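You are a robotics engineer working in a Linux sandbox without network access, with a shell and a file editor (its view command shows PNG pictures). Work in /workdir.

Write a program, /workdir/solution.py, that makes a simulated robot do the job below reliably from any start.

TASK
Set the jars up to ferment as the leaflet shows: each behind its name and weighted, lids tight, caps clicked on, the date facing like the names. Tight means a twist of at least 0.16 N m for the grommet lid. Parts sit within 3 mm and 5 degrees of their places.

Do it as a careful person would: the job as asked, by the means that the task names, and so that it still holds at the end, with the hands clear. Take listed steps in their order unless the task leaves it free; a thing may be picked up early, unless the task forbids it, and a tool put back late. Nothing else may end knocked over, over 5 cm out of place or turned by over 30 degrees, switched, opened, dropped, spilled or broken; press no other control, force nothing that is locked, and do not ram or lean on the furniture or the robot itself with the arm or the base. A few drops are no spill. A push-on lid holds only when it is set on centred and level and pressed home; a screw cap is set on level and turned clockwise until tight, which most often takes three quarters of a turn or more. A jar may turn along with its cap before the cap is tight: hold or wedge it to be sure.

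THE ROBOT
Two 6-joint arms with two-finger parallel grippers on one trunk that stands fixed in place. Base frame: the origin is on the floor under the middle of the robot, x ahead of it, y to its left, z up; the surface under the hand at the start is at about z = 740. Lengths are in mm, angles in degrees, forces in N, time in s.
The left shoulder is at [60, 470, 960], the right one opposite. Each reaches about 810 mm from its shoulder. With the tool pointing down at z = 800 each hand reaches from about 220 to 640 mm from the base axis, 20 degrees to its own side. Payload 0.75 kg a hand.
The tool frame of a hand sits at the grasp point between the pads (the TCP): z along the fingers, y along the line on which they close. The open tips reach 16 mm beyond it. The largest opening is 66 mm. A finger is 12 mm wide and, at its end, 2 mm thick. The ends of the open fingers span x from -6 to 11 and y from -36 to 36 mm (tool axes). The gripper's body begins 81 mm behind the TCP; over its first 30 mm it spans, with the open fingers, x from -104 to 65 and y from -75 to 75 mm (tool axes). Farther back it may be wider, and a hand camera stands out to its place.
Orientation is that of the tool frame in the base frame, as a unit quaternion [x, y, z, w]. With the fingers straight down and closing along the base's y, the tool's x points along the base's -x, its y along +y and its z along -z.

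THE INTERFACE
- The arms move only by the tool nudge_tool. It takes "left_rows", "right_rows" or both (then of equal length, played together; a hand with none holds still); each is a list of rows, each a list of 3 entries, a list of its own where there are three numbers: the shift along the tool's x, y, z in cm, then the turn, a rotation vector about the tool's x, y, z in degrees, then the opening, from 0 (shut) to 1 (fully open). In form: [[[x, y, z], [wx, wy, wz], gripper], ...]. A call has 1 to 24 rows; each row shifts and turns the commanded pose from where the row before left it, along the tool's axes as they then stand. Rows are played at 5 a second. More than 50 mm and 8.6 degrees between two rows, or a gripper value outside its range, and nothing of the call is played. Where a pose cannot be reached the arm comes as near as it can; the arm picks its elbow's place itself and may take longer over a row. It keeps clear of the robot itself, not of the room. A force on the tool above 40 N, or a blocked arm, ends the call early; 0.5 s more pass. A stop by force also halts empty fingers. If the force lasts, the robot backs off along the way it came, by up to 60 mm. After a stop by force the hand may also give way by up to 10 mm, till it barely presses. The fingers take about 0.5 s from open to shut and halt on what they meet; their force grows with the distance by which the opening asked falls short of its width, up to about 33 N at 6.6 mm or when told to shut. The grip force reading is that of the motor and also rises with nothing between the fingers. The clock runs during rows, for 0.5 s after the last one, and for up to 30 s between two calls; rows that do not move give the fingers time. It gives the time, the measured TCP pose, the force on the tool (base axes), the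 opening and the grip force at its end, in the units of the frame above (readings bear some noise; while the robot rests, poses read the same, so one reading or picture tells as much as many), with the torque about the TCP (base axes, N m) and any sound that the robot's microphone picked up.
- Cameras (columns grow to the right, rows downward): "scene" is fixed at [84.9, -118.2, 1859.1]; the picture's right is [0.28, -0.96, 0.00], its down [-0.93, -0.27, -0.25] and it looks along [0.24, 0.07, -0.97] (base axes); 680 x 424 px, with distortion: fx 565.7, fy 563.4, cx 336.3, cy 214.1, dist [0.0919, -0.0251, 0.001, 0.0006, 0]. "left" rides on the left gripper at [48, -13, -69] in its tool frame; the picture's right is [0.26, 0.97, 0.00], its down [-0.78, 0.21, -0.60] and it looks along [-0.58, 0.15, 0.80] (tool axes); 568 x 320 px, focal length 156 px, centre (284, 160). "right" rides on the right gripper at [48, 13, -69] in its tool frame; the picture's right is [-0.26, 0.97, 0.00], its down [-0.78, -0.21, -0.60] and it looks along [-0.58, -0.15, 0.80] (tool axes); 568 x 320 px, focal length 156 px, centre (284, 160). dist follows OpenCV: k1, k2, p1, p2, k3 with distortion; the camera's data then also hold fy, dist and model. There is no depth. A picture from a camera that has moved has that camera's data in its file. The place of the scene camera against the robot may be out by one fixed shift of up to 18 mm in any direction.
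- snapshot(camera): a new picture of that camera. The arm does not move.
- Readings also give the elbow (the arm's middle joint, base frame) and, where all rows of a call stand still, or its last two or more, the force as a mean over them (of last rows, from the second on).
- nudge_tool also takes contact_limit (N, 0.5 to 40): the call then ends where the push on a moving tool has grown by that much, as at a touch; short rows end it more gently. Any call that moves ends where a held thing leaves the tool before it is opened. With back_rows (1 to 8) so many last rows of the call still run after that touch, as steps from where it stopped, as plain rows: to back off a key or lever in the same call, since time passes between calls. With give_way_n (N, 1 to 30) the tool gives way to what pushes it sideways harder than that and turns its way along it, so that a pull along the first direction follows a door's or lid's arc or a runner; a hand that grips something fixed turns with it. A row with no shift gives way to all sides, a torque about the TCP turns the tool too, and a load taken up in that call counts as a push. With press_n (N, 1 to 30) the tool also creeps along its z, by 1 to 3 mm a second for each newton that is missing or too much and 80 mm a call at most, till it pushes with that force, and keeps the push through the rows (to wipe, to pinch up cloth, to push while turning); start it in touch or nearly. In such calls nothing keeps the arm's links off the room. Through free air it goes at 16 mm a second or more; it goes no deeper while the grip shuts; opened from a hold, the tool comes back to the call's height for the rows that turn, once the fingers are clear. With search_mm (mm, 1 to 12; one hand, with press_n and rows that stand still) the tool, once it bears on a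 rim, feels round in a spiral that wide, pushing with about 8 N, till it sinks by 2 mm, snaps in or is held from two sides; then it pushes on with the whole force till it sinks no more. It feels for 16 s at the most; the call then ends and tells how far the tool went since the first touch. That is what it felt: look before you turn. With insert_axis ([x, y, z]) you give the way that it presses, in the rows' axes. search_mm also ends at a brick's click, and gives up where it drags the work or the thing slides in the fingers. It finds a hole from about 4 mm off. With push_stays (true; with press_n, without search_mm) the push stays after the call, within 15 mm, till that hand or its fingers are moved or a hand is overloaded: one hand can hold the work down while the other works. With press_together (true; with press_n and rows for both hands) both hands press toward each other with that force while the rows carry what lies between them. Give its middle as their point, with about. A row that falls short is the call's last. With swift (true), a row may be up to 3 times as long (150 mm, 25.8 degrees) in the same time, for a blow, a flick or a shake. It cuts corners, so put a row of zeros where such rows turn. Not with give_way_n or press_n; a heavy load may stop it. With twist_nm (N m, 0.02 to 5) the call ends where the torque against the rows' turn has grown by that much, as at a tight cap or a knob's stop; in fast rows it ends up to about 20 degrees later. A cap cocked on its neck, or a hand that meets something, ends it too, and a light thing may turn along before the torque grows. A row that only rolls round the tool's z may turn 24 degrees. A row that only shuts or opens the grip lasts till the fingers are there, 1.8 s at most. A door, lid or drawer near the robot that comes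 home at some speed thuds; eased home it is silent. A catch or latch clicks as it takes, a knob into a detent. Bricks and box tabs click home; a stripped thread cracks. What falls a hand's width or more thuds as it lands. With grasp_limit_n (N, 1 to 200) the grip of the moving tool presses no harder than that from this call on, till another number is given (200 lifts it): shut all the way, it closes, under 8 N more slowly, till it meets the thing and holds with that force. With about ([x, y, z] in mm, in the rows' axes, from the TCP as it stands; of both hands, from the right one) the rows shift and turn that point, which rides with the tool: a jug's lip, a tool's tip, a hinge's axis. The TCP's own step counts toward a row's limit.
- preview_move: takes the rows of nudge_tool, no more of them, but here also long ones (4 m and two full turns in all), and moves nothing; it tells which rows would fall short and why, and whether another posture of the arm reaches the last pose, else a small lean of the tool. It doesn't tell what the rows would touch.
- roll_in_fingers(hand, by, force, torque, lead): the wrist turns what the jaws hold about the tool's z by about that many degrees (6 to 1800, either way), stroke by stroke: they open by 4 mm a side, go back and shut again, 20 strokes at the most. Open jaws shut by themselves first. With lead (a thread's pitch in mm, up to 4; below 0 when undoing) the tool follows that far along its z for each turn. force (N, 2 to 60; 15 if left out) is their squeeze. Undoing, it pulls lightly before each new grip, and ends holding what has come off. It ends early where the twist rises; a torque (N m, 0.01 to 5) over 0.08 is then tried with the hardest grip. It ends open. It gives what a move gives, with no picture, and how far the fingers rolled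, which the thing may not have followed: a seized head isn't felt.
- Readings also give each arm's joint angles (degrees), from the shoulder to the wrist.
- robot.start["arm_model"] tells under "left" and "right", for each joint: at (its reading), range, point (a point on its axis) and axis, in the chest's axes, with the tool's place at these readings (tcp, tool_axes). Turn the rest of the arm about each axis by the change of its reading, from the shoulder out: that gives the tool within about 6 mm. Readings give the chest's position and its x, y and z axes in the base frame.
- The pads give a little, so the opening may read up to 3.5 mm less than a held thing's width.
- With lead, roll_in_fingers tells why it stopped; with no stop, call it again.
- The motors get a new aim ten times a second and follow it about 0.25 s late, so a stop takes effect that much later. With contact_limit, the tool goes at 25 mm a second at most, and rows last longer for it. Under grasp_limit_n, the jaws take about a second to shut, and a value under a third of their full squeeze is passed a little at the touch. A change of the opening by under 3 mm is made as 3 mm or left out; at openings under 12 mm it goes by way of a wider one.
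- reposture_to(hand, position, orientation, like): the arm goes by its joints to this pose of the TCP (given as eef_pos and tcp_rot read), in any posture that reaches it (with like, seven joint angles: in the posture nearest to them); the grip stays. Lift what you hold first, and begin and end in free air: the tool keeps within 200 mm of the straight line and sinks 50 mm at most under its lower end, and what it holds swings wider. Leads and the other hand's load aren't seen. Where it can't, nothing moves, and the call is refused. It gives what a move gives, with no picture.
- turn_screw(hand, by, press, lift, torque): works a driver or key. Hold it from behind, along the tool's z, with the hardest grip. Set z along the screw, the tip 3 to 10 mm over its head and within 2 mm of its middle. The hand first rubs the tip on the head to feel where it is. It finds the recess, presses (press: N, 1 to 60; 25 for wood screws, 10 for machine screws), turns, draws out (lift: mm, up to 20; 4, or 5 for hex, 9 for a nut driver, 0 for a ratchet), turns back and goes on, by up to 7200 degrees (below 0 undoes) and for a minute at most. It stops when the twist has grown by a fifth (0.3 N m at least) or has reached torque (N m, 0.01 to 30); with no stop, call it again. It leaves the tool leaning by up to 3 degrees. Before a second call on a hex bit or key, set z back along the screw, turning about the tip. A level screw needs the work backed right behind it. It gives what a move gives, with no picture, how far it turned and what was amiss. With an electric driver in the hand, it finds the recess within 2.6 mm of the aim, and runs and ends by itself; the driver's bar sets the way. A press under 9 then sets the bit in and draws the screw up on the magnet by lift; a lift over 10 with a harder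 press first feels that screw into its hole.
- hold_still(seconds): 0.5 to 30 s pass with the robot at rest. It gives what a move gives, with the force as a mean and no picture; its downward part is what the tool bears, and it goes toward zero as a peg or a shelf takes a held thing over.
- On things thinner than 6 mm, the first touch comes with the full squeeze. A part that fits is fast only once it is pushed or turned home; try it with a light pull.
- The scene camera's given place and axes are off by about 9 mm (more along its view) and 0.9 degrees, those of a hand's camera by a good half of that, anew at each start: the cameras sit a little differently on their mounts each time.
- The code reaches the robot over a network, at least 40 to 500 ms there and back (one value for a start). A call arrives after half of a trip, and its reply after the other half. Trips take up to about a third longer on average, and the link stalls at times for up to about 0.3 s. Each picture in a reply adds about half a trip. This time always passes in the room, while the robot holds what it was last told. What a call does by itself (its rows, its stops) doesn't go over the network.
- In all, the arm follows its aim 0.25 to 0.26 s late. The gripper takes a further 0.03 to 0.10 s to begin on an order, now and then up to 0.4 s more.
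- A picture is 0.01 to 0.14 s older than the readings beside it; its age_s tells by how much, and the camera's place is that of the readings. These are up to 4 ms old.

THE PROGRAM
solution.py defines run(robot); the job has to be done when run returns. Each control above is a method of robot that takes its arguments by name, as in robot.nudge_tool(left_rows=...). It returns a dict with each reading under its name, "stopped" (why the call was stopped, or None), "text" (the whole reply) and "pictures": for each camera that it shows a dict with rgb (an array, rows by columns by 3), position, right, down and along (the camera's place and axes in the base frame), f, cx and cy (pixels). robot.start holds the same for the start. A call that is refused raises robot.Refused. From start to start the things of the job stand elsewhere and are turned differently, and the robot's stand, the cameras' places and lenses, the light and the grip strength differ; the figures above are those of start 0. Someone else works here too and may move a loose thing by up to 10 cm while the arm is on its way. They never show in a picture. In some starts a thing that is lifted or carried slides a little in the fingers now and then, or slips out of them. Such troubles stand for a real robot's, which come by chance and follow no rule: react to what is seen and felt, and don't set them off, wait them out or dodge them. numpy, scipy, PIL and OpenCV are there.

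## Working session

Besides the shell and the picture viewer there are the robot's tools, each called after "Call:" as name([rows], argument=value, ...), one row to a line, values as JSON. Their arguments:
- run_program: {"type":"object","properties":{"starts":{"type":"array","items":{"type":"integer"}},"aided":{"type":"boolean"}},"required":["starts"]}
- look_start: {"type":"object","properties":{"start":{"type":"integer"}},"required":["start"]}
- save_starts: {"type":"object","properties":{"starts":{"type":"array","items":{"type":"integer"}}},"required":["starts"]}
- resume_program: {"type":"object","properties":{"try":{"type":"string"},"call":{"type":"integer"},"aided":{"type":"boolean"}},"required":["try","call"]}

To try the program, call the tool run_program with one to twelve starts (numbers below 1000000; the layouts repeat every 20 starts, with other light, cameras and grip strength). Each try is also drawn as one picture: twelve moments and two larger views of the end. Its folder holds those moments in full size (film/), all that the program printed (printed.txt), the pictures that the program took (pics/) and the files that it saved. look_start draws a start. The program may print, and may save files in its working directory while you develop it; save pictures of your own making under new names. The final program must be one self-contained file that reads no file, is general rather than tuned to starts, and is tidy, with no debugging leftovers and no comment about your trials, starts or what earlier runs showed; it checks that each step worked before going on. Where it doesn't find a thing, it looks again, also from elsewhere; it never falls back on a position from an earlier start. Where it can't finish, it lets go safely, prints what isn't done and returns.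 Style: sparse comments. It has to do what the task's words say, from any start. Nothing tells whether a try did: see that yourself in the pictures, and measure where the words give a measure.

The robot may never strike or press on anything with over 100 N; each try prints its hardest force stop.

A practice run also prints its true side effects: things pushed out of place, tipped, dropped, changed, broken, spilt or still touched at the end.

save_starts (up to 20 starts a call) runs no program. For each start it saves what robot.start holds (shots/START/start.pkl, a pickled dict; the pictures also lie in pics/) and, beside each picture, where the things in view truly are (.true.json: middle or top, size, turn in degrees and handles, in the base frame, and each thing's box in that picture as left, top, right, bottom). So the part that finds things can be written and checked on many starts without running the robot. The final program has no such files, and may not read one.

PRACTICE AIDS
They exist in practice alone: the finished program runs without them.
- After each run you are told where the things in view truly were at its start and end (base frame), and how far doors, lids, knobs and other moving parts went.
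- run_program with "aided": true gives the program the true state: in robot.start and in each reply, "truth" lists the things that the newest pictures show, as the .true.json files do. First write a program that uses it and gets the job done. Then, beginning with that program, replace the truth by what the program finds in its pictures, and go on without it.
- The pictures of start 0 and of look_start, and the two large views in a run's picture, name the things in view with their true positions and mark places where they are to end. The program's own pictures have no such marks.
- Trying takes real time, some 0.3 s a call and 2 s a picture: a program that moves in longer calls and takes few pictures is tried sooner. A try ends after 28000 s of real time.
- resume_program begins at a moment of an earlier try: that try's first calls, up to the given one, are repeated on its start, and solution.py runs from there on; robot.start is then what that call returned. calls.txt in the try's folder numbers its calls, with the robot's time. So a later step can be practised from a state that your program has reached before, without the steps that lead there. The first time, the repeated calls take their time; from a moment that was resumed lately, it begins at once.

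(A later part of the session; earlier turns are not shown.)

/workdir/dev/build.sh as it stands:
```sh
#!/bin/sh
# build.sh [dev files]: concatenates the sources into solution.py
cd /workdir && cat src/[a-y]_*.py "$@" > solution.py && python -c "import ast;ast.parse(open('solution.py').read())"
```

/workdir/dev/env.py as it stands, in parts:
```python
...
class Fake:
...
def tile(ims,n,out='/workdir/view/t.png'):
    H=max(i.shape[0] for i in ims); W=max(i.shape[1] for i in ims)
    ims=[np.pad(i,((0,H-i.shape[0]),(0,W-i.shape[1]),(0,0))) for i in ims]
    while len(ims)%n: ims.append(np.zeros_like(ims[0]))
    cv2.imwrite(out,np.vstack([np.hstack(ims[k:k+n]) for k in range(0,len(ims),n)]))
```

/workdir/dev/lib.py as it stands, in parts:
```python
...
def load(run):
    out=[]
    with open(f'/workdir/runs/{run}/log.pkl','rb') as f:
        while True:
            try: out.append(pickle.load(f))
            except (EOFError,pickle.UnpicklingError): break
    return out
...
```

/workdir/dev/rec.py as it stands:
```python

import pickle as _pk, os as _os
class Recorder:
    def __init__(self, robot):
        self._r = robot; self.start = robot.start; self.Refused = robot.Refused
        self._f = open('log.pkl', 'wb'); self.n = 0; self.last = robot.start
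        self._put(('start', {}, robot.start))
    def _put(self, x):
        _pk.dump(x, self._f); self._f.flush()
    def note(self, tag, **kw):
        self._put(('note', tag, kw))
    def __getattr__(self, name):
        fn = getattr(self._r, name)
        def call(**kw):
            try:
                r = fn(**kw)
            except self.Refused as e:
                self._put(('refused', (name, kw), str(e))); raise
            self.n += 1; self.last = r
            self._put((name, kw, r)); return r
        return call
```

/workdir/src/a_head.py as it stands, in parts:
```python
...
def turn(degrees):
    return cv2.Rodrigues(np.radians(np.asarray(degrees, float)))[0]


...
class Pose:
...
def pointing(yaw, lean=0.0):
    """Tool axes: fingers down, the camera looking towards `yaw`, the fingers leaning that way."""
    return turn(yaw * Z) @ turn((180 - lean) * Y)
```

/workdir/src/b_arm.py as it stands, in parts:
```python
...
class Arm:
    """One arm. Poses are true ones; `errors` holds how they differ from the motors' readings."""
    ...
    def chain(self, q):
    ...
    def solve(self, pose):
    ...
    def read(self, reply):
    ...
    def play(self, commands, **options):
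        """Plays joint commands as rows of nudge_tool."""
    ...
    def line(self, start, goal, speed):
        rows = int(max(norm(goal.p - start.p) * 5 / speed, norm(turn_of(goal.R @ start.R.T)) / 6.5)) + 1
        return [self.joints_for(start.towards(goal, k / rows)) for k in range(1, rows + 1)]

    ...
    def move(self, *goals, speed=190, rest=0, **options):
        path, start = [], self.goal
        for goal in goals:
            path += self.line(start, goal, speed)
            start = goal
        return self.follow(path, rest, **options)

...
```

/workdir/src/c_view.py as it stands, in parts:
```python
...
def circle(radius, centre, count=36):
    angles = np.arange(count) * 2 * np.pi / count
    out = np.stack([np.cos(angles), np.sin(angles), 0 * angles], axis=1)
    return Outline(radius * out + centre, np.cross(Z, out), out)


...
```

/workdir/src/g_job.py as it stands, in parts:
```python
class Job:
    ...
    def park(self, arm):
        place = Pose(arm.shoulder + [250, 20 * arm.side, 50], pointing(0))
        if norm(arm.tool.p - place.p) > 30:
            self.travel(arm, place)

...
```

Call:
resume_program(try="010_start0", call=480, aided=true)

```text
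start 0: the program ran to its end; ended at 1459 s after 484 calls; force stops 0; side effects: none; picture: runs/011_start0/film.png
truly, at the start (base frame, mm): chili jar middle [435.0, 335.0, 804.0], turned -90.0 degrees; glass weight middle [290.0, 420.0, 765.0], turned -90.0 degrees; airlock middle [455.0, -170.0, 791.0], turned -90.0 degrees; mustard green jar middle [435.0, 245.0, 804.0], turned -90.0 degrees; glass weight middle [290.0, 340.0, 765.0], turned -90.0 degrees; airlock middle [455.0, -240.0, 791.0], turned -90.0 degrees; carrot jar middle [435.0, 425.0, 804.0], turned -90.0 degrees; glass weight middle [290.0, 260.0, 765.0], turned -90.0 degrees; airlock middle [455.0, -310.0, 791.0], turned -90.0 degrees; date slate middle [350.0, -205.0, 789.0], turned -90.0 degrees; grommet lid middle [432.0, 149.0, 767.0], turned -7.0 degrees; dust cap middle [255.0, -170.0, 760.0], turned -90.0 degrees; grommet lid middle [431.0, 39.0, 767.0], turned 125.0 degrees; dust cap middle [255.0, -245.0, 760.0], turned -90.0 degrees; grommet lid middle [454.0, -97.0, 767.0], turned -113.0 degrees; dust cap middle [252.0, -350.0, 760.0], turned 67.0 degrees
truly, at the end (base frame, mm): chili jar middle [295.0, 149.0, 814.0], turned 176.0 degrees; airlock middle [295.0, 149.0, 898.0], turned -67.0 degrees; mustard green jar middle [297.0, 50.0, 814.0], turned -149.0 degrees; airlock middle [264.0, -20.0, 806.0], turned -28.0 degrees; carrot jar middle [297.0, -50.0, 814.0], turned -119.0 degrees; airlock middle [297.0, -50.0, 898.0], turned -79.0 degrees; date slate middle [342.0, 1.0, 799.0], turned -89.0 degrees; grommet lid middle [295.0, 149.0, 866.0], turned -87.0 degrees; dust cap middle [297.0, -50.0, 930.0], turned -26.0 degrees; grommet lid middle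 [297.0, 50.0, 866.0], turned 65.0 degrees; dust cap middle [295.0, 149.0, 930.0], turned -58.0 degrees; grommet lid middle [297.0, -50.0, 866.0], turned -122.0 degrees; dust cap middle [298.0, 152.0, 942.0], turned 53.0 degrees; jar caddy middle [305.0, 50.0, 772.0], turned -89.0 degrees; fermenting board middle [350.0, 50.0, 756.0], turned -90.0 degrees; fermenting set leaflet middle [652.0, -288.0, 873.0], turned -90.0 degrees
36.8 32.5
  893 held cap est [ 255.4 -347.8  779.3] true (array([ 255., -348.,  779.]), 67.0, 1) open 36.8 F [-0.4 -0.1 -2.3]
  miss [ 0.2 -1.7 -0.1]
  901 over cap est [444.2  30.3 756.9] true (array([445.,  29., 758.]), 58.0, 0) open 36.8 F [-1.7 -2.3 -0.1]
  903 down cap est [443.4  29.7 753.5] true (array([444.,  29., 754.]), 58.0, 0) open 36.8 F [-3.6 -4.7  3.9]
  907 left cap est [443.4  29.7 753.5] true (array([443.,  28., 754.]), 58.0, 0) open 55.8 F [ 1.4  0.2 -1.8]
  911 hover cap est [443.  28. 754.] true (array([443.,  28., 754.]), 58.0, 0) open 55.8 F [-4.   6.1  0.1]
cap left lean 0 to [296. 150. 921.]
  916 around cap est [443.  28. 754.] true (array([443.,  28., 754.]), 58.0, 0) open 55.8 F [-0.8  0.4  0.9]
  miss [ 0.8  0.2 -0.6] open 36.5 32.4
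  919 held cap est [442.4  28.9 775.3] true (array([443.,  29., 775.]), 58.0, 0) open 36.5 F [ 3.2 -4.2 -1.6]
  sight airlock [297.1 153.5 865. ] 0.2 true [295.0, 150.0, 898.0]
    ('above', 0) est [ 0.2 -0.1 14.5] true [295. 149. 924.] 0 F [-0.2  1.7 12.3] open 36.5
    probe est [ 2.  -3.  14.7] true [297. 147. 924.] 1 F [-0.2  1.4 22.9] open 36.5
    3 est [-0.6 -0.7 14.4] true [295. 149. 924.] 1 F [1.3 0.2 3.2] open 36.5
    6 est [-0.3 -1.1 14.3] true [295. 149. 924.] 0 F [ 1.1  0.4 12.1] open 36.5
    9 est [-0.7 -0.7 14.2] true [295. 149. 924.] 0 F [ 1.   2.1 14.3] open 36.5
    12 est [-0.6 -1.1 14.1] true [295. 149. 924.] 0 F [ 2.   1.1 17.5] open 36.5
    15 est [-0.7 -0.9 14.1] true [295. 149. 924.] 0 F [ 0.9  2.7 20.1] open 36.5
  942 in cap est [296.4 152.6 935.1] true (array([297., 152., 935.]), 54.0, 0) open 36.5 F [ 0.9  2.7 20.1]
    eased est [-0.6 -1.1 14.3] true [295. 149. 924.] 0 F [ 1.  -0.8  6.2] open 36.5
  947 left cap est [296.5 152.4 935.3] true (array([297., 152., 936.]), 54.0, 1) open 55.5 F [ 0.3  0.6 -2.2]
   press 5 [-1.7  0.5  0.5] [295.0, 154.0, 942.0] 2 [294.0, 150.0, 899.0] [-0.7  2.   1.7]
   press 10 [-1.8  0.1  0.3] [295.0, 154.0, 942.0] 2 [294.0, 150.0, 899.0] [-0.4  1.2  4.2]
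   press 15 [-1.8 -0.4  0.1] [295.0, 153.0, 942.0] 1 [294.0, 149.0, 899.0] [1.1 0.6 9.7]
   press 20 [-1.3 -0.5 -0.1] [296.0, 153.0, 942.0] 1 [294.0, 149.0, 898.0] [ 1.6  0.1 17.1]
   press 25 [-0.9 -0.8 -0. ] [296.0, 153.0, 942.0] 0 [294.0, 149.0, 898.0] [ 3.  -0.3 22.8]
   press 30 [-0.9 -0.7 -0. ] [296.0, 153.0, 942.0] 0 [294.0, 149.0, 898.0] [ 3.  -0.1 27.9]
  964 left cap est [297. 152. 936.] true (array([298., 152., 936.]), 53.0, 0) open 0.0 F [-1.  -0.3 -1.4]
== state at 964 None
```

```bash
cd /workdir && sed 's/array//g;s/  */ /g' runs/011_start0/printed.txt | grep -v -E "hover|around|miss" | cut -c1-130 | head -118
```

```text
airlock right lean 25 to [297. 151. 856.]
 494 held airlock est [ 454.9 -169.7 787.1] true (([ 455., -169., 787.]), -90.0, 1) open 30.2 F [-0.2 -0.6 -3.1]
 sight lid [297.2 151.2 852. ] 0.78 true [297.0, 151.0, 866.0]
 ('above', 2.5) est [ 1.2 1.1 33. ] true [299. 152. 888.] 1 F [-0.1 2. -0.4] open 30.2
 probe est [ 1.6 2.3 24.4] true [299. 153. 879.] 1 F [1.5 6.7 3. ] open 30.2
 ('above', 2) est [ 2.5 -0.7 24.3] true [300. 151. 879.] 0 F [3.2 7. 1.5] open 30.2
 probe est [ 2.7 -0.1 24.3] true [300. 151. 879.] 1 F [3.5 6.2 3.6] open 30.2
 ('above', 1.5) est [ 1.7 -0.3 29.5] true [299. 151. 885.] 1 F [ 1.1 2.8 -0.3] open 30.2
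 probe est [ 1.6 1.2 24.5] true [299. 152. 879.] 1 F [2.4 5. 3. ] open 30.2
 ('above', 1) est [ 2.3 0.6 26.7] true [300. 152. 882.] 1 F [2.3 8.2 1.6] open 30.2
 probe est [ 1.6 1.5 24.4] true [299. 153. 879.] 1 F [3. 6.8 2. ] open 30.2
 ('above', 0.5) est [ 0.9 0.6 40.1] true [298. 152. 895.] 1 F [-2.7 -6.7 -1.7] open 30.2
 probe est [ 1.5 3. 24.2] true [299. 154. 879.] 1 F [2.5 4.8 5.7] open 30.2
 ('above', 0) est [-1.8 -0.4 29.4] true [296. 151. 885.] 0 F [-0.4 -2.4 -0.4] open 30.2
 probe est [-0.9 3. 24.1] true [297. 154. 879.] 1 F [1.8 2.2 2.4] open 30.2
 3 est [-2.3 -2.5 14. ] true [296. 150. 869.] 1 F [0.5 0.2 0.1] open 30.2
 6 est [-1.6 -0.6 9.8] true [296. 151. 865.] 0 F [2.2 3.8 8.6] open 30.2
 9 est [-2.3 -2.3 10. ] true [296. 150. 866.] 0 F [-0.5 -3.6 6.5] open 30.2
 12 est [-1.9 -1.8 9.9] true [296. 150. 865.] 1 F [ 2.3 5.7 13. ] open 30.2
 15 est [-2.6 -2.5 9.9] true [295. 149. 866.] 1 F [ 2.1 5.9 15.7] open 30.2
 18 est [-3.4 -3.3 9.9] true [295. 149. 866.] 1 F [ 3.2 6.9 19.6] open 30.2
 21 est [-4. -5.5 9.9] true [294. 147. 866.] 1 F [-0.3 -1.2 20.1] open 30.2
 561 in airlock est [293.2 145.6 865.9] true (([294., 147., 866.]), -70.0, 1) open 30.2 F [-0.3 -1.2 20.1]
 eased est [-4.3 -4.7 10.2] true [294. 148. 866.] 2 F [1.3 4.8 1.5] open 30.2
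 566 left airlock est [292.9 146.5 866.2] true (([296., 150., 865.]), -68.0, 0) open 52.2 F [-2.3 -6. -1.3]
airlock right lean 0 to [296. 51. 856.]
 578 held airlock est [ 453.4 -240.1 788.3] true (([ 454., -239., 788.]), -90.0, 1) open 29.9 F [-0.3 -0.2 -1.7]
 sight lid [296.3 49.6 852. ] 0.84 true [296.0, 50.0, 866.0]
 ('above', 2.5) est [ 1. 3.8 30.3] true [298. 53. 885.] 2 F [2.9 6.7 0.9] open 29.9
 probe est [-0. 2.2 24.4] true [296. 52. 879.] 2 F [3.1 5.6 3.8] open 29.9
 ('above', 2) est [-1.5 3.9 25.3] true [295. 54. 880.] 1 F [3. 7.6 0.8] open 29.9
 probe est [-1.5 3.4 24.4] true [295. 53. 879.] 2 F [3.5 5. 4.3] open 29.9
 ('above', 1.5) est [-0.1 1.2 26.6] true [296. 51. 882.] 1 F [2.4 6.8 0.7] open 29.9
 probe est [-0.1 2.2 24.3] true [296. 52. 879.] 2 F [2.7 5.2 3. ] open 29.9
 ('above', 1) est [-1. 1.5 30. ] true [295. 52. 885.] 2 F [2.9 5.7 0.2] open 29.9
 probe est [-1.1 2.6 24.3] true [295. 52. 879.] 2 F [2.1 4.5 5.9] open 29.9
 ('above', 0.5) est [ 0.7 1. 26.1] true [297. 51. 881.] 1 F [2.7 6.8 1. ] open 29.9
 probe est [-0.4 0.4 19.2] true [296. 50. 874.] 1 F [2.2 5. 0.9] open 29.9
 3 est [-1. -0.4 14.6] true [296. 50. 870.] 1 F [2.9 5.7 0.9] open 29.9
 6 est [-1. -0.5 10.3] true [296. 50. 865.] 1 F [3.1 5.3 6.7] open 29.9
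 9 est [-1.5 -1.3 10.1] true [295. 49. 866.] 1 F [-1.5 -4.2 3.8] open 29.9
 12 est [-1.7 -1.7 10.1] true [295. 49. 866.] 1 F [-0.9 -2.1 7.6] open 29.9
 15 est [-1.5 -1.6 10.1] true [295. 49. 866.] 1 F [-0.2 -0. 11.2] open 29.9
 18 est [-1.2 -1.2 10. ] true [295. 49. 865.] 1 F [ 2.2 4.5 16.8] open 29.9
 21 est [-1.2 -1.4 10. ] true [295. 49. 865.] 1 F [ 2.6 5.6 19.9] open 29.9
 637 in airlock est [295.1 48.2 866. ] true (([295., 49., 865.]), -70.0, 1) open 29.9 F [ 2.6 5.6 19.9]
 eased est [-0.2 -1. 16.5] true [296. 49. 872.] 2 F [ 1.9 0.8 -0.2] open 29.9
 said None ['heard: thud']
 642 left airlock est [296.1 48.6 872.5] true (([296., 150., 865.]), -68.0, 0) open 51.8 F [-1.2 -0.7 0.2]
airlock right lean 0 to [298. -50. 856.]
 655 held airlock est [ 451.5 -312. 792. ] true (([ 451., -311., 792.]), -89.0, 2) open 30.4 F [-0.9 -0.6 -2.6]
 sight lid [297.8 -50.9 852. ] 0.96 true [298.0, -50.0, 866.0]
 ('above', 0) est [ 0. -0.2 26.3] true [298. -50. 882.] 3 F [0.5 1.4 0.5] open 30.4
 probe est [ 1.1 2.7 24.2] true [299. -47. 879.] 3 F [ 0.4 1.1 11.7] open 30.4
 3 est [-0.9 -0.6 25.7] true [297. -51. 881.] 2 F [-0.7 -1.2 -1.2] open 30.4
 6 est [-0.6 -0. 25.4] true [297. -50. 881.] 2 F [0.7 0.9 0.4] open 30.4
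 9 est [-2.3 -3.7 13.9] true [296. -53. 869.] 1 F [0.9 1.1 1.3] open 30.4
 12 est [-0.4 0.3 9.5] true [297. -50. 865.] 0 F [ 1.9 2.7 17.8] open 30.2
 15 est [-0.5 0.1 9.4] true [297. -50. 865.] 0 F [ 1.8 2.2 22.7] open 30.2
 18 est [-0.5 -0. 9.2] true [297. -50. 865.] 0 F [ 0.5 -0.4 23.7] open 30.2
 21 est [-0.7 -0.3 9. ] true [297. -51. 865.] 0 F [ 1.2 1.6 26.7] open 30.1
 681 in airlock est [297.1 -51.2 865. ] true (([297., -51., 865.]), -79.0, 0) open 30.1 F [ 1.2 1.6 26.7]
 eased est [-0.7 -0.4 9.4] true [297. -51. 865.] 0 F [1. 0.9 1.8] open 30.1
 686 left airlock est [297.1 -51.4 865.4] true (([298., -50., 865.]), -79.0, 0) open 52.2 F [ 0.2 0.2 -2.3]
== state at 686 None
cap right lean 0 to [298. -50. 921.]
 697 held cap est [ 254.9 -170.9 776.2] true (([ 255., -170., 776.]), -90.0, 1) open 37.0 F [-1. 1. -1.9]
 sight airlock [298.1 -50.4 865. ] 0.84 true [298.0, -50.0, 898.0]
 ('above', 3) est [ 2.9 0.3 13.7] true [300. -50. 935.] 0 F [ 0.4 -0.2 1.1] open 37.0
 probe est [ 2.4 1.8 10.2] true [300. -49. 931.] 1 F [ 0.8 0.8 11.2] open 37.0
 ('above', 2) est [ 4. -1.6 12.4] true [301. -52. 934.] 1 F [ 0.9 -0.2 1.1] open 37.0
 probe est [ 1.8 0.9 10. ] true [299. -50. 931.] 1 F [-0.2 -0.9 9.8] open 37.0
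 ('above', 1.5) est [ 3.4 0.3 13.1] true [301. -50. 934.] 1 F [0.3 0.8 0.5] open 37.0
 probe est [ 2.4 1.2 10.1] true [300. -50. 931.] 1 F [ 0.7 1.1 11.9] open 37.0
 ('above', 1) est [-0.2 1.3 13. ] true [297. -49. 934.] 1 F [1.1 1.4 0.8] open 37.0
 probe est [0.6 2.4 9.8] true [298. -48. 931.] 1 F [1.6 0.3 9.9] open 37.0
 ('above', 0.5) est [ 2.1 -0.4 13.6] true [299. -51. 935.] 2 F [0.1 0.8 1.2] open 37.0
 probe est [-0.2 3.9 9.9] true [297. -47. 931.] 1 F [1.7 2.8 9.4] open 37.0
 ('above', 0) est [-0.3 0.1 12.8] true [297. -50. 934.] 0 F [0.3 0.4 0.3] open 37.0
 probe est [-0.6 -0.1 3.9] true [297. -50. 925.] 1 F [-0.3 -0.8 2. ] open 37.0
 3 est [-0.3 0.6 3.3] true [297. -50. 925.] 1 F [0.6 0.9 9. ] open 37.0
 6 est [-0.5 0.5 3.2] true [297. -50. 925.] 1 F [ 0.6 -0.2 10.8] open 37.0
 9 est [-0.7 0.3 3. ] true [297. -50. 924.] 1 F [ 0.9 0.6 13.7] open 37.0
 said None ['heard: snap']
 12 est [-0.9 -0.3 2. ] true [297. -51. 924.] 0 F [ 1.2 0.4 15.7] open 37.0
 15 est [-0.9 -0.2 1.9] true [297. -51. 924.] 0 F [ 1. 0.8 19.4] open 37.0
 757 in cap est [297.2 -50.7 922.9] true (([297., -51., 924.]), -26.0, 0) open 37.0 F [ 1. 0.8 19.4]
 eased est [-0.5 0.4 3.1] true [297. -50. 925.] 0 F [-1.5 -2.4 -1.1] open 37.0
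 762 left cap est [297.6 -50. 924.1] true (([297., -50., 924.]), -26.0, 0) open 55.8 F [ 0.4 0.1 -2.9]
 press 5 [-0.4 -1.2 0. ] [297.0, -51.0, 930.0] 1 [297.0, -50.0, 898.0] [-1.1 -2.8 3. ]
 press 10 [-0.1 -0.7 -0.2] [297.0, -50.0, 930.0] 0 [297.0, -50.0, 898.0] [-0.1 -0.9 7.2]
 press 15 [-0.1 -0.3 -0.4] [297.0, -50.0, 930.0] 0 [297.0, -50.0, 898.0] [ 0.4 -1. 14.6]
 press 20 [-0.1 -0.1 -0.5] [297.0, -50.0, 929.0] 0 [297.0, -50.0, 898.0] [ 0.8 0.2 22.2]
 press 25 [-0. 0.1 -0.6] [297.0, -50.0, 929.0] 0 [297.0, -50.0, 898.0] [ 1.3 1.5 28.9]
 press 30 [-0.3 -0.3 -0.6] [297.0, -50.0, 929.0] 0 [297.0, -50.0, 898.0] [ 1.1 1.5 32.7]
 774 left cap est [297. -50. 924.] true (([297., -50., 924.]), -26.0, 0) open 0.0 F [ 0.2 0. -1.7]
cap right lean 5 to [426. 8. 754.]
 786 held cap est [ 255.6 -245.5 779.1] true (([ 255., -245., 779.]), -91.0, 0) open 37.0 F [-0.6 -0.9 -2.1]
 794 over cap est [424.3 7.1 754.4] true (([425., 7., 755.]), -87.0, 0) open 37.0 F [ 1.6 1.6 -0.2]
 796 down cap est [424. 7.1 753.6] true (([425., 7., 754.]), -87.0, 0) open 37.0 F [-1.9 -4.8 2.2]
 800 left cap est [424. 7.1 753.6] true (([424., 6., 754.]), -87.0, 0) open 55.8 F [ 0. 0.7 -1.1]
cap left lean 5 to [296. 150. 921.]
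 814 held cap est [422.4 6.7 772.1] true (([423., 6., 772.]), -87.0, 1) open 37.0 F [ 0.5 0.5 -1.9]
 sight airlock [296.3 150. 865. ] 0.78 true [296.0, 150.0, 898.0]
 ('above', 3) est [ 0.4 3.7 12.8] true [297. 153. 934.] 0 F [ 0.4 -0.3 0.5] open 37.0
 probe est [-0.1 0.1 10.2] true [296. 149. 931.] 1 F [ 0.2 -0.3 10.1] open 37.0
 ('above', 2) est [-0. 1.8 13.8] true [296. 151. 935.] 1 F [0.2 0.3 0.9] open 36.8
 probe est [ 1.7 -0.6 10. ] true [298. 149. 931.] 1 F [ 0.4 -0.1 11.6] open 36.8
 ('above', 1.5) est [ 0.1 1.8 13.9] true [297. 151. 935.] 2 F [ 0.6 -0.2 1.1] open 36.8
 probe est [-0.6 -1.4 9.7] true [296. 148. 931.] 1 F [-0.3 -0.3 8.9] open 36.8
 ('above', 1) est [ 1. 1.9 13.2] true [298. 151. 935.] 1 F [0.7 0.9 0.7] open 36.8
 probe est [ 0.5 -1.6 8.2] true [297. 148. 930.] 7 F [ 0.2 -0.3 7.3] open 36.8
 ('above', 0.5) est [ 0.2 0.5 12.9] true [297. 150. 934.] 8 F [-0.2 0.9 0.4] open 36.8
 probe est [ 1.8 -2. 10.2] true [298. 147. 932.] 4 F [ 1. -0.8 6.8] open 36.8
 ('above', 0) est [-0.4 0.6 13.1] true [296. 150. 935.] 3 F [-0.3 0.5 1.6] open 36.8
 probe est [-0. -0.1 4.1] true [296. 149. 926.] 4 F [ 0.3 -0.6 1.4] open 36.8
 2 est [ 0.5 -1.1 3.6] true [297. 148. 925.] 3 F [-0.6 0.4 6.8] open 36.8
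 862 in cap est [296.8 148.9 924.6] true (([297., 148., 925.]), -60.0, 3) open 36.8 F [-0.6 0.4 6.8]
```

```bash
cd /workdir
cd dev && cat > k2.py <<'E'
from env import *
L=load(sys.argv[1]); a,b=int(sys.argv[2]),int(sys.argv[3]); start=L[0][2]; h=sys.argv[4]
ns={}; exec(open('_state.py').read(),ns); import pickle; S=pickle.loads(ns['STATE']); n=S['n']
arm=Arm(Fake(start),h); cmd=arm.chain(S['arms'][h=='right']['command'])[0]
for name,kw,r in L[1:]:
    if name in('note','refused'): continue
    n+=1
    if name!='nudge_tool' or h+'_rows' not in kw: continue
    for p,w,g in kw[h+'_rows']: cmd=cmd@Pose(np.array(p)*10,turn(w))
    arm.read(r); j=np.delete(r[h+'_joint angles'],2)
    if a<=n<=b: print(n,len(kw[h+'_rows']),'cmd',arm.solve(cmd),'cmd-q',arm.solve(cmd)-arm.q,'j-q',(j-arm.q).round(1),r[h+'_eef_pos'])
E
python k2.py 011_start0 499 520 right | sed 's/  */ /g'; python k2.py 011_start0 702 724 right | sed 's/  */ /g'
```

```text
499 1 cmd [69.49 51.91 32.56 -0.81 67.33 2. ] cmd-q [-0.17 -1.72 2.23 0.24 -1.46 -0.29] j-q [-0.1 0.1 -0.1 0.1 0. 0. ] [295.2, 154.2, 943.7]
500 5 cmd [69.99 51.76 32.56 -0.81 67.33 2.8 ] cmd-q [ 0.66 -1.84 2.43 0.02 -1.63 0.71] j-q [-0. 0.2 -0.3 0. 0.1 -0.1] [298.1, 153.1, 945.1]
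501 5 cmd [70.04 50.85 34.06 0.05 66.8 2.34] cmd-q [ 0.83 -1.51 1.32 -0.02 -1.07 0.66] j-q [-0. 0.3 -0.7 -0.1 0.4 0. ] [295.6, 150.8, 943.5]
502 5 cmd [70.14 50.99 33.56 0.09 67.1 2.28] cmd-q [ 0.7 -1.21 0.45 -0. -0.22 0.69] j-q [ 0.1 0.4 -0.7 -0.1 0.5 0.1] [293.2, 152.5, 943.6]
503 5 cmd [70.1 51.23 32.83 0.11 67.73 2.27] cmd-q [ 0.81 -1.85 1.55 0.12 -1.11 0.85] j-q [ 0. 0.3 -0.6 0. 0.4 -0. ] [295.1, 151.6, 943.5]
504 5 cmd [70.16 50.94 33.2 0.19 67.45 2.36] cmd-q [ 0.68 -1.3 0.3 0.1 -0.48 0.76] j-q [ 0. 0.4 -0.6 0. 0.4 0. ] [292.3, 151.4, 943.6]
505 5 cmd [70.1 51.15 32.6 0.21 67.71 2.35] cmd-q [ 0.57 -1.4 1.77 0.13 -1.47 0.41] j-q [-0. 0.1 -0.2 0. 0.1 -0.1] [292.3, 152.9, 952.1]
506 4 cmd [70.01 50.87 35.37 0.22 65.41 2.14] cmd-q [ 0.44 -0.83 1.1 0.24 -0.69 0.15] j-q [-0.1 0.2 -0.5 0.1 0.2 -0.1] [292.5, 153.6, 943.5]
507 1 cmd [70.05 52.08 32.42 0.12 67.54 2.18] cmd-q [ 0.55 0.12 0.08 -0.03 -0.82 0.21] j-q [ 0. 0.2 -0.3 -0. 0.2 -0.1] [292.0, 151.7, 949.9]
508 5 cmd [70.05 51.08 33.42 0.22 67.14 2.18] cmd-q [ 0.69 -1.08 0.35 0.15 -0.71 0.37] j-q [ 0. 0.2 -0.5 0. 0.2 -0. ] [293.6, 150.7, 943.5]
509 5 cmd [70.11 51.39 32.53 0.26 67.53 2.02] cmd-q [ 0.64 -0.61 0.27 0.28 -0.67 0.55] j-q [-0.1 0.3 -0.5 0.1 0.3 -0.2] [293.1, 152.1, 950.4]
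510 5 cmd [70.09 51.69 32.42 0.33 67.58 2.11] cmd-q [ 0.66 -0.96 0.53 0.21 -0.52 0.64] j-q [-0. 0. -0.1 0.1 -0. -0.1] [293.5, 153.1, 945.4]
511 5 cmd [70.09 51.6 32.54 0.32 67.69 2.2 ] cmd-q [ 0.66 -1.03 1.35 0.34 -1.39 0.64] j-q [-0. 0.2 -0.3 0.1 0.1 -0.2] [293.5, 151.8, 949.0]
512 5 cmd [70.08 51.53 33.07 0.4 67.22 2.24] cmd-q [ 0.77 -1.52 1.58 0.39 -0.96 0.6 ] j-q [-0. 0.2 -0.3 0.1 0.1 -0.1] [295.3, 153.2, 943.5]
513 5 cmd [70.15 51.2 33.43 0.46 67.28 2.23] cmd-q [ 0.89 -1.34 1.04 0.1 -0.83 0.47] j-q [ 0. 0.4 -0.6 -0.1 0.4 0. ] [294.1, 151.5, 943.4]
514 4 cmd [70.25 50.87 35.36 0.28 65.58 2.17] cmd-q [ 0.94 -0.84 1.23 0.03 -1.09 0.31] j-q [-0. 0.2 -0.2 -0.1 0. -0.1] [294.0, 151.6, 943.4]
515 1 cmd [70.29 52.08 32.42 0.18 67.7 2.2 ] cmd-q [ 0.89 0.55 -1.81 -0.09 0.52 0.46] j-q [-0. 0.3 -0.4 -0.1 0.2 0.1] [292.3, 150.3, 944.0]
516 5 cmd [70.29 51.08 33.42 0.28 67.3 2.2 ] cmd-q [ 0.88 -1.6 1.25 -0.15 -0.71 0.78] j-q [-0. 0.3 -0.7 -0.1 0.4 0.1] [292.5, 153.0, 943.4]
517 5 cmd [70.34 50.84 33.5 -0.03 67.47 2.44] cmd-q [ 0.78 -1.46 0.74 -0.05 -0.7 0.75] j-q [ 0. 0.2 -0.3 -0. 0. 0. ] [291.5, 151.3, 943.5]
518 5 cmd [70.29 50.91 33.2 0.01 67.49 2.43] cmd-q [ 0.71 -1.4 0.51 0.03 -0.33 0.62] j-q [ 0. 0.2 -0.4 0. 0.1 -0. ] [291.9, 152.5, 944.5]
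519 5 cmd [70.23 50.97 32.94 0.07 67.72 2.35] cmd-q [ 0.74 -1.13 0.32 0.15 -0.44 0.63] j-q [ 0. 0.2 -0.3 -0. 0.1 -0. ] [292.8, 151.3, 946.8]
520 5 cmd [70.22 51.15 32.72 0.17 67.75 2.32] cmd-q [ 0.82 -0.75 -0.38 0. 0.01 0.72] j-q [-0. 0.4 -0.6 -0.1 0.4 -0. ] [293.0, 151.3, 946.4]
702 2 cmd [61.1 25.95 75.06 -0.62 77.51 1.54] cmd-q [ 0.48 0.59 0.53 -0.31 -0.09 -0.06] j-q [-0. 0.1 -0.2 0. 0.1 -0.1] [299.9, -46.1, 954.3]
703 5 cmd [61.6 25.95 75.06 -0.38 77.51 2.34] cmd-q [ 1.16 0.65 0.18 -0.39 0.12 0.62] j-q [-0. 0.1 -0.2 -0. 0.1 0.1] [299.9, -47.0, 953.0]
704 5 cmd [61.93 25.91 75.03 -0.15 77.47 2.3 ] cmd-q [ 1.04 0.96 0.03 -0.34 0.2 0.77] j-q [ 0. 0.1 -0.2 0. 0.1 -0. ] [296.0, -44.8, 955.4]
705 5 cmd [61.88 26.09 74.94 -0.1 77.52 2.38] cmd-q [ 1.09 1.02 -0.25 -0.35 0.47 0.87] j-q [ 0. 0.2 -0.3 -0.1 0.2 0.1] [296.5, -45.2, 953.4]
706 5 cmd [61.89 26.2 74.73 -0.09 77.69 2.47] cmd-q [ 1.02 0.92 0.06 -0.28 0.18 0.2 ] j-q [ 0. 0. -0.1 0. -0. -0.2] [296.4, -44.4, 954.3]
707 4 cmd [61.86 26.5 75.87 -0.05 76.24 2.11] cmd-q [ 0.87 1.3 0.41 -0.3 0.02 0. ] j-q [ 0. 0.1 -0.2 -0. -0. -0. ] [295.9, -43.0, 950.9]
708 1 cmd [61.96 25.08 74. -0.05 77.93 2.21] cmd-q [ 0.9 -0.02 -0.4 -0.4 -0.06 0.04] j-q [ 0. 0.2 -0.2 -0.1 0.1 0. ] [294.3, -43.8, 957.1]
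709 5 cmd [61.96 26.08 75. -0.05 77.53 2.21] cmd-q [ 1.14 0.8 0.21 -0.32 0.05 0.52] j-q [ 0.1 0.1 -0.2 -0.1 0.1 -0.1] [296.4, -44.9, 953.6]
710 5 cmd [62.05 25.96 75.19 -0.05 77.35 2.29] cmd-q [ 1.13 0.77 -0.23 -0.25 0.51 0.39] j-q [-0. 0.1 -0.1 -0. 0.1 -0.1] [295.6, -45.1, 951.1]
711 5 cmd [62.05 25.94 74.94 -0.01 77.61 2.21] cmd-q [ 0.99 1.14 -0.3 -0.18 0.44 0.27] j-q [-0.1 0.1 -0.1 0. 0. -0. ] [294.5, -44.8, 955.4]
712 5 cmd [61.97 26.15 74.8 0.05 77.68 2.11] cmd-q [ 0.91 0.79 0.33 -0.25 0.11 0.34] j-q [ 0. 0. -0.1 -0.1 0. 0. ] [295.0, -42.9, 954.7]
713 5 cmd [61.88 26.03 75.12 0.03 77.5 2.11] cmd-q [ 0.92 1. 0.12 -0.34 0.03 0.45] j-q [ 0. 0.1 -0.2 0. 0.1 -0.1] [294.6, -44.9, 954.7]
714 5 cmd [61.85 26.1 75.13 -0.03 77.39 2.18] cmd-q [ 1.16 1.14 -0.3 -0.12 0.51 0.48] j-q [ 0. 0.1 -0.2 0. 0.2 -0.1] [297.5, -46.3, 953.1]
715 4 cmd [61.99 26.54 75.9 0.07 76.28 2.23] cmd-q [ 1.04 1.41 0.28 -0.31 -0.06 0.34] j-q [ 0.1 0.2 -0.2 0. 0.2 0. ] [295.3, -43.9, 950.7]
716 1 cmd [62.04 25.17 73.95 0.08 78. 2.27] cmd-q [ 0.83 0.02 -0.88 -0.32 -0.03 0.37] j-q [-0. 0.1 -0.1 0. 0.1 0. ] [292.1, -44.9, 954.5]
717 5 cmd [62.04 26.17 74.95 0.08 77.6 2.27] cmd-q [ 0.82 0.82 0.01 -0.24 0.23 0.44] j-q [-0. 0.2 -0.3 0.1 0.2 -0. ] [293.1, -43.4, 952.3]
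718 5 cmd [61.81 25.95 75.08 0.03 77.5 2.27] cmd-q [ 0.81 0.73 0.27 -0.16 0.06 0.28] j-q [-0. 0.1 -0.1 0. 0.1 -0.1] [295.3, -44.2, 954.1]
719 5 cmd [61.79 25.88 75.24 0.08 77.39 2.17] cmd-q [ 0.9 0.85 -0.04 -0.29 0.2 0.27] j-q [ 0. 0.2 -0.2 -0.1 0.1 -0. ] [295.0, -45.4, 953.2]
720 5 cmd [61.84 25.93 75.13 0.02 77.42 2.13] cmd-q [ 0.83 1.02 0.01 -0.45 0.01 0.54] j-q [-0. 0.2 -0.2 -0.1 0.2 0. ] [293.8, -44.8, 955.1]
721 5 cmd [61.81 26.04 75.11 -0.1 77.32 2.27] cmd-q [ 0.82 1.13 -0.04 -0.17 0.12 0.11] j-q [ 0. 0.2 -0.3 0. 0.1 -0.1] [295.4, -45.0, 954.9]
722 5 cmd [61.8 26.16 75.07 0.02 77.35 2.07] cmd-q [ 1.03 0.83 0.35 -0.3 -0.01 0.6 ] j-q [ 0. 0.1 -0.1 -0. 0. -0.1] [297.0, -44.4, 953.7]
723 4 cmd [61.92 26.35 76.32 -0.02 75.93 2.28] cmd-q [ 0.98 1.06 0.97 -0.3 -0.58 0.48] j-q [-0. 0.1 -0.2 0. 0.1 -0.1] [295.9, -43.6, 950.8]
724 1 cmd [61.97 24.98 74.37 -0.01 77.66 2.33] cmd-q [ 1.07 -0.21 -0.1 -0.33 -0.35 0.41] j-q [-0. 0.1 -0.3 -0. 0.2 -0. ] [295.4, -44.8, 956.1]
```

```bash
cd /workdir && cat > dev/x2.py <<'E'
def run(robot):
    robot=Recorder(robot); job=Job(robot); arm=job.right; job.park(job.left)
    for p in ([320,-60,950.],):
        arm.move(Pose(np.array(p),pointing(58)),rest=2); c0=arm.command.copy()
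        steps=np.r_[np.linspace(0,1.5,4),np.arange(1.4,-1.41,-.07),np.arange(-1.33,1.41,.07)]
        for s in steps:
            arm.play([c0+s*np.array([.6,1,1,1,1,1])]); robot.note('st',c=arm.command-c0,q=arm.q-c0,j=np.delete(arm.reply['right_joint angles'],2)-c0,p=arm.reply['right_eef_pos'])
        for k in range(6):
            arm.read(robot.hold_still(seconds=1)); robot.note('st',c=arm.command-c0,q=arm.q-c0,j=np.delete(arm.reply['right_joint angles'],2)-c0,p=arm.reply['right_eef_pos'])
        for n in (2,5,12):
          for k in range(6):
            arm.play([c0-1.6]*3+[c0+s for s in np.linspace(-1.6,0,n+1)[1:]]); robot.note('rep',n=n,q=arm.q-c0,p=arm.reply['right_eef_pos'])
E
dev/build.sh dev/rec.py dev/x2.py
cat > dev/k3.py <<'E'
from env import *
ims=[]
for run in sys.argv[1:]:
    L=load(run); S=[r for n,t,r in L if n=='note' and t=='st']
    for j in range(6):
        im=np.full((300,280,3),255,'uint8'); c=np.array([s['c'][j] for s in S]); 
        for key,col in(('j',(0,160,0)),('q',(0,0,255))):
            q=np.array([s[key][j] for s in S]); q=q-(q.max()+q.min())/2; sc=140 if j==0 else 90
            for a,b in zip(c,q): cv2.circle(im,(int(140+sc*a),int(150-sc*b)),2 if key=='q' else 1,col,-1)
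        cv2.putText(im,f'j{j}',(5,15),0,.5,(0,0,0)); ims.append(im)
    print([s['p'] for s in S[-7:]])
    for n in(2,5,12):
        R=[r for a,t,r in L if a=='note' and t=='rep' and r['n']==n]; print(n,'q',np.mean([r['q'] for r in R],0),'sd',np.std([r['q'] for r in R],0),'p sd',np.std([r['p'] for r in R],0))
tile(ims,6)
E
```

```text
(no output)
```

Call:
run_program(starts=[0,3], aided=true)

```text
start 0: the program crashed; ended at 87 s after 94 calls; force stops 0; side effects: none; picture: runs/012_start0/film.png
truly, at the start (base frame, mm): chili jar middle [435.0, 335.0, 804.0], turned -90.0 degrees; glass weight middle [290.0, 420.0, 765.0], turned -90.0 degrees; airlock middle [455.0, -170.0, 791.0], turned -90.0 degrees; mustard green jar middle [435.0, 245.0, 804.0], turned -90.0 degrees; glass weight middle [290.0, 340.0, 765.0], turned -90.0 degrees; airlock middle [455.0, -240.0, 791.0], turned -90.0 degrees; carrot jar middle [435.0, 425.0, 804.0], turned -90.0 degrees; glass weight middle [290.0, 260.0, 765.0], turned -90.0 degrees; airlock middle [455.0, -310.0, 791.0], turned -90.0 degrees; date slate middle [350.0, -205.0, 789.0], turned -90.0 degrees; grommet lid middle [432.0, 149.0, 767.0], turned -7.0 degrees; dust cap middle [255.0, -170.0, 760.0], turned -90.0 degrees; grommet lid middle [431.0, 39.0, 767.0], turned 125.0 degrees; dust cap middle [255.0, -245.0, 760.0], turned -90.0 degrees; grommet lid middle [454.0, -97.0, 767.0], turned -113.0 degrees; dust cap middle [252.0, -350.0, 760.0], turned 67.0 degrees
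truly, at the end (base frame, mm): chili jar middle [435.0, 335.0, 804.0], turned -90.0 degrees; glass weight middle [290.0, 420.0, 765.0], turned -90.0 degrees; airlock middle [455.0, -170.0, 791.0], turned -90.0 degrees; mustard green jar middle [435.0, 245.0, 804.0], turned -90.0 degrees; glass weight middle [290.0, 340.0, 765.0], turned -90.0 degrees; airlock middle [455.0, -240.0, 791.0], turned -90.0 degrees; carrot jar middle [435.0, 425.0, 804.0], turned -90.0 degrees; glass weight middle [290.0, 260.0, 765.0], turned -90.0 degrees; airlock middle [455.0, -310.0, 791.0], turned -90.0 degrees; date slate middle [350.0, -205.0, 789.0], turned -90.0 degrees; grommet lid middle [432.0, 149.0, 767.0], turned -7.0 degrees; dust cap middle [255.0, -170.0, 760.0], turned -90.0 degrees; grommet lid middle [431.0, 39.0, 767.0], turned 125.0 degrees; dust cap middle [255.0, -245.0, 760.0], turned -90.0 degrees; grommet lid middle [454.0, -97.0, 767.0], turned -113.0 degrees; jar caddy middle [308.0, 50.0, 772.0], turned -90.0 degrees
Traceback (most recent call last):
  File "solution.py", line 875, in run
    arm.play([c0-1.6]*3+[c0+s for s in np.linspace(-1.6,0,n+1)[1:]]); robot.note('rep',n=n,q=arm.q-c0,p=arm.reply['right_eef_pos'])
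    ~~~~~~~~^^^^^^^^^^^^^^^^^^^^^^^^^^^^^^^^^^^^^^^^^^^^^^^^^^^^^^^^
  File "solution.py", line 190, in play
    reply = self.read(self.robot.nudge_tool(**{self.name + "_rows": rows}, **options))
                      ~~~~~~~~~~~~~~~~~~~~~^^^^^^^^^^^^^^^^^^^^^^^^^^^^^^^^^^^^^^^^^^
  File "solution.py", line 858, in call
    r = fn(**kw)
Refused: row 1 steps farther than a row can; nothing moved

start 3: the program crashed; ended at 104 s after 94 calls; force stops 0; side effects: none; picture: runs/012_start3/film.png
truly, at the start (base frame, mm): chili jar middle [435.0, 335.0, 804.0], turned -90.0 degrees; glass weight middle [290.0, 420.0, 765.0], turned -90.0 degrees; airlock middle [455.0, -170.0, 791.0], turned -90.0 degrees; mustard green jar middle [435.0, 245.0, 804.0], turned -90.0 degrees; glass weight middle [290.0, 340.0, 765.0], turned -90.0 degrees; airlock middle [455.0, -240.0, 791.0], turned -90.0 degrees; carrot jar middle [423.0, 416.0, 804.0], turned 148.0 degrees; glass weight middle [290.0, 260.0, 765.0], turned -90.0 degrees; airlock middle [455.0, -310.0, 791.0], turned -90.0 degrees; date slate middle [350.0, -205.0, 789.0], turned -90.0 degrees; grommet lid middle [445.0, 150.0, 767.0], turned -90.0 degrees; dust cap middle [255.0, -170.0, 760.0], turned -90.0 degrees; grommet lid middle [427.0, 62.0, 767.0], turned -137.0 degrees; dust cap middle [255.0, -245.0, 760.0], turned -90.0 degrees; grommet lid middle [431.0, -107.0, 767.0], turned -96.0 degrees; dust cap middle [255.0, -320.0, 760.0], turned -90.0 degrees
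truly, at the end (base frame, mm): chili jar middle [435.0, 335.0, 804.0], turned -90.0 degrees; glass weight middle [290.0, 420.0, 765.0], turned -90.0 degrees; airlock middle [455.0, -170.0, 791.0], turned -90.0 degrees; mustard green jar middle [435.0, 245.0, 804.0], turned -90.0 degrees; glass weight middle [290.0, 340.0, 765.0], turned -90.0 degrees; airlock middle [455.0, -240.0, 791.0], turned -90.0 degrees; carrot jar middle [423.0, 416.0, 804.0], turned 148.0 degrees; glass weight middle [290.0, 260.0, 765.0], turned -90.0 degrees; airlock middle [455.0, -310.0, 791.0], turned -90.0 degrees; date slate middle [350.0, -205.0, 789.0], turned -90.0 degrees; grommet lid middle [445.0, 150.0, 767.0], turned -90.0 degrees; dust cap middle [255.0, -170.0, 760.0], turned -90.0 degrees; grommet lid middle [427.0, 62.0, 767.0], turned -137.0 degrees; dust cap middle [255.0, -245.0, 760.0], turned -90.0 degrees; grommet lid middle [431.0, -107.0, 767.0], turned -96.0 degrees; dust cap middle [255.0, -320.0, 760.0], turned -90.0 degrees
Traceback (most recent call last):
  File "solution.py", line 875, in run
    arm.play([c0-1.6]*3+[c0+s for s in np.linspace(-1.6,0,n+1)[1:]]); robot.note('rep',n=n,q=arm.q-c0,p=arm.reply['right_eef_pos'])
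    ~~~~~~~~^^^^^^^^^^^^^^^^^^^^^^^^^^^^^^^^^^^^^^^^^^^^^^^^^^^^^^^^
  File "solution.py", line 190, in play
    reply = self.read(self.robot.nudge_tool(**{self.name + "_rows": rows}, **options))
                      ~~~~~~~~~~~~~~~~~~~~~^^^^^^^^^^^^^^^^^^^^^^^^^^^^^^^^^^^^^^^^^^
  File "solution.py", line 858, in call
    r = fn(**kw)
Refused: row 1 steps farther than a row can; nothing moved
```

```bash
cd /workdir/dev && python k3.py 012_start0 012_start3
```

```text
[[307.7, -67.2, 935.4], [307.5, -67.3, 935.1], [307.2, -67.4, 934.8], [307.0, -67.5, 934.6], [306.8, -67.5, 934.3], [306.6, -67.7, 934.2], [306.5, -67.7, 934.0]]
2 q nan sd nan p sd nan
5 q nan sd nan p sd nan
12 q nan sd nan p sd nan
[[304.5, -64.9, 938.9], [304.5, -64.8, 938.6], [304.4, -64.8, 938.3], [304.3, -64.8, 938.1], [304.2, -64.9, 937.8], [304.3, -64.8, 937.8], [304.2, -64.9, 937.6]]
2 q nan sd nan p sd nan
5 q nan sd nan p sd nan
12 q nan sd nan p sd nan
numpy/_core/fromnumeric.py:3860: RuntimeWarning: Mean of empty slice.
  return _methods._mean(a, axis=axis, dtype=dtype,
numpy/_core/_methods.py:144: RuntimeWarning: invalid value encountered in scalar divide
  ret = ret.dtype.type(ret / rcount)
numpy/_core/_methods.py:222: RuntimeWarning: Degrees of freedom <= 0 for slice
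  ret = _var(a, axis=axis, dtype=dtype, out=out, ddof=ddof,
numpy/_core/_methods.py:180: RuntimeWarning: invalid value encountered in divide
  arrmean = um.true_divide(arrmean, div, out=arrmean,
numpy/_core/_methods.py:214: RuntimeWarning: invalid value encountered in scalar divide
  ret = ret.dtype.type(ret / rcount)
```

View /workdir/view/t.png

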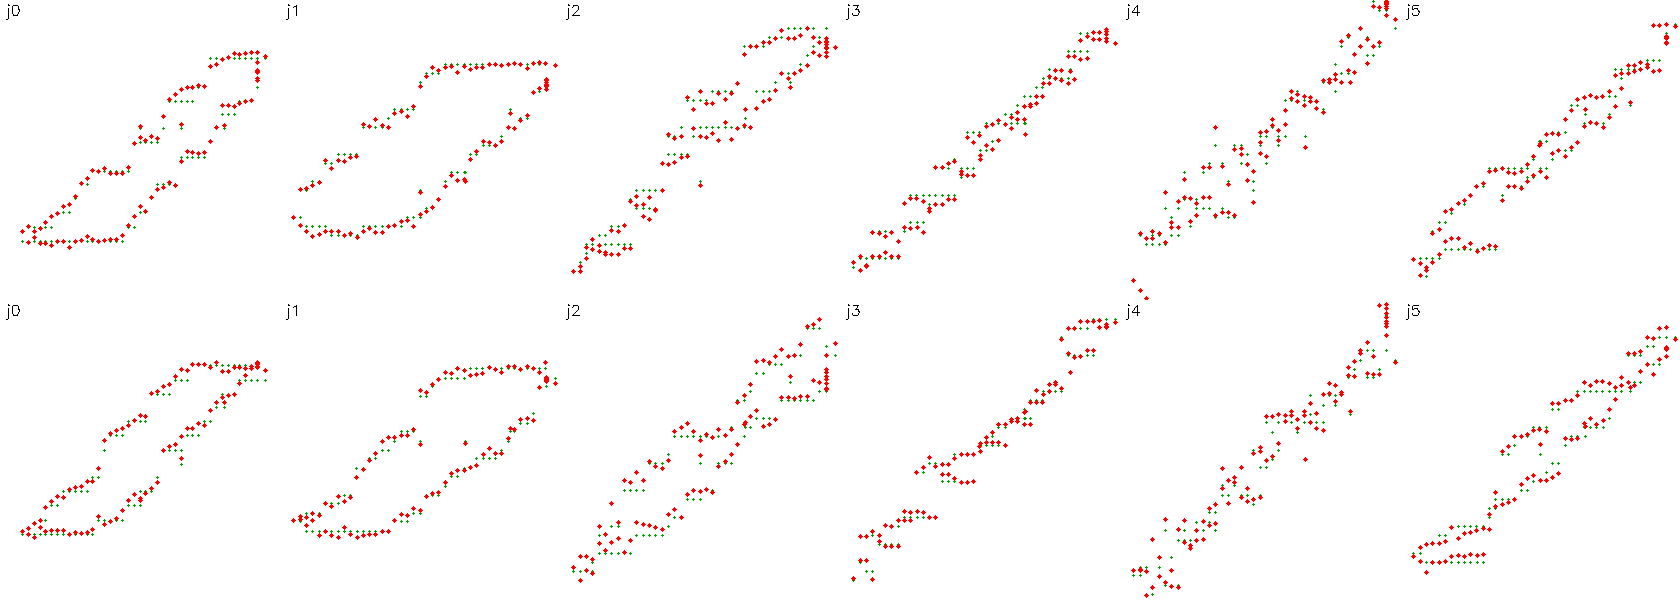

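```bash
cd /workdir/dev && cat > k4.py <<'E'
from env import *
ims=[]
for run in sys.argv[1:]:
    L=load(run); S=[r for n,t,r in L if n=='note' and t=='st']
    im=np.full((720,850,3),255,'uint8')
    for j in range(6):
        d=np.array([s['q'][j]-s['c'][j] for s in S]); d-=d.mean(); y0=60+120*j
        cv2.line(im,(0,y0),(850,y0),(200,200,200)); P=np.int32([(10+9*k,y0-70*x) for k,x in enumerate(d)]); cv2.polylines(im,[P],False,(0,0,255))
        for p in P: cv2.circle(im,tuple(p),2,(0,0,0),-1)
    ims.append(im)
tile(ims,2)
E
python k4.py 012_start0 012_start3
```

```text
(no output)
```

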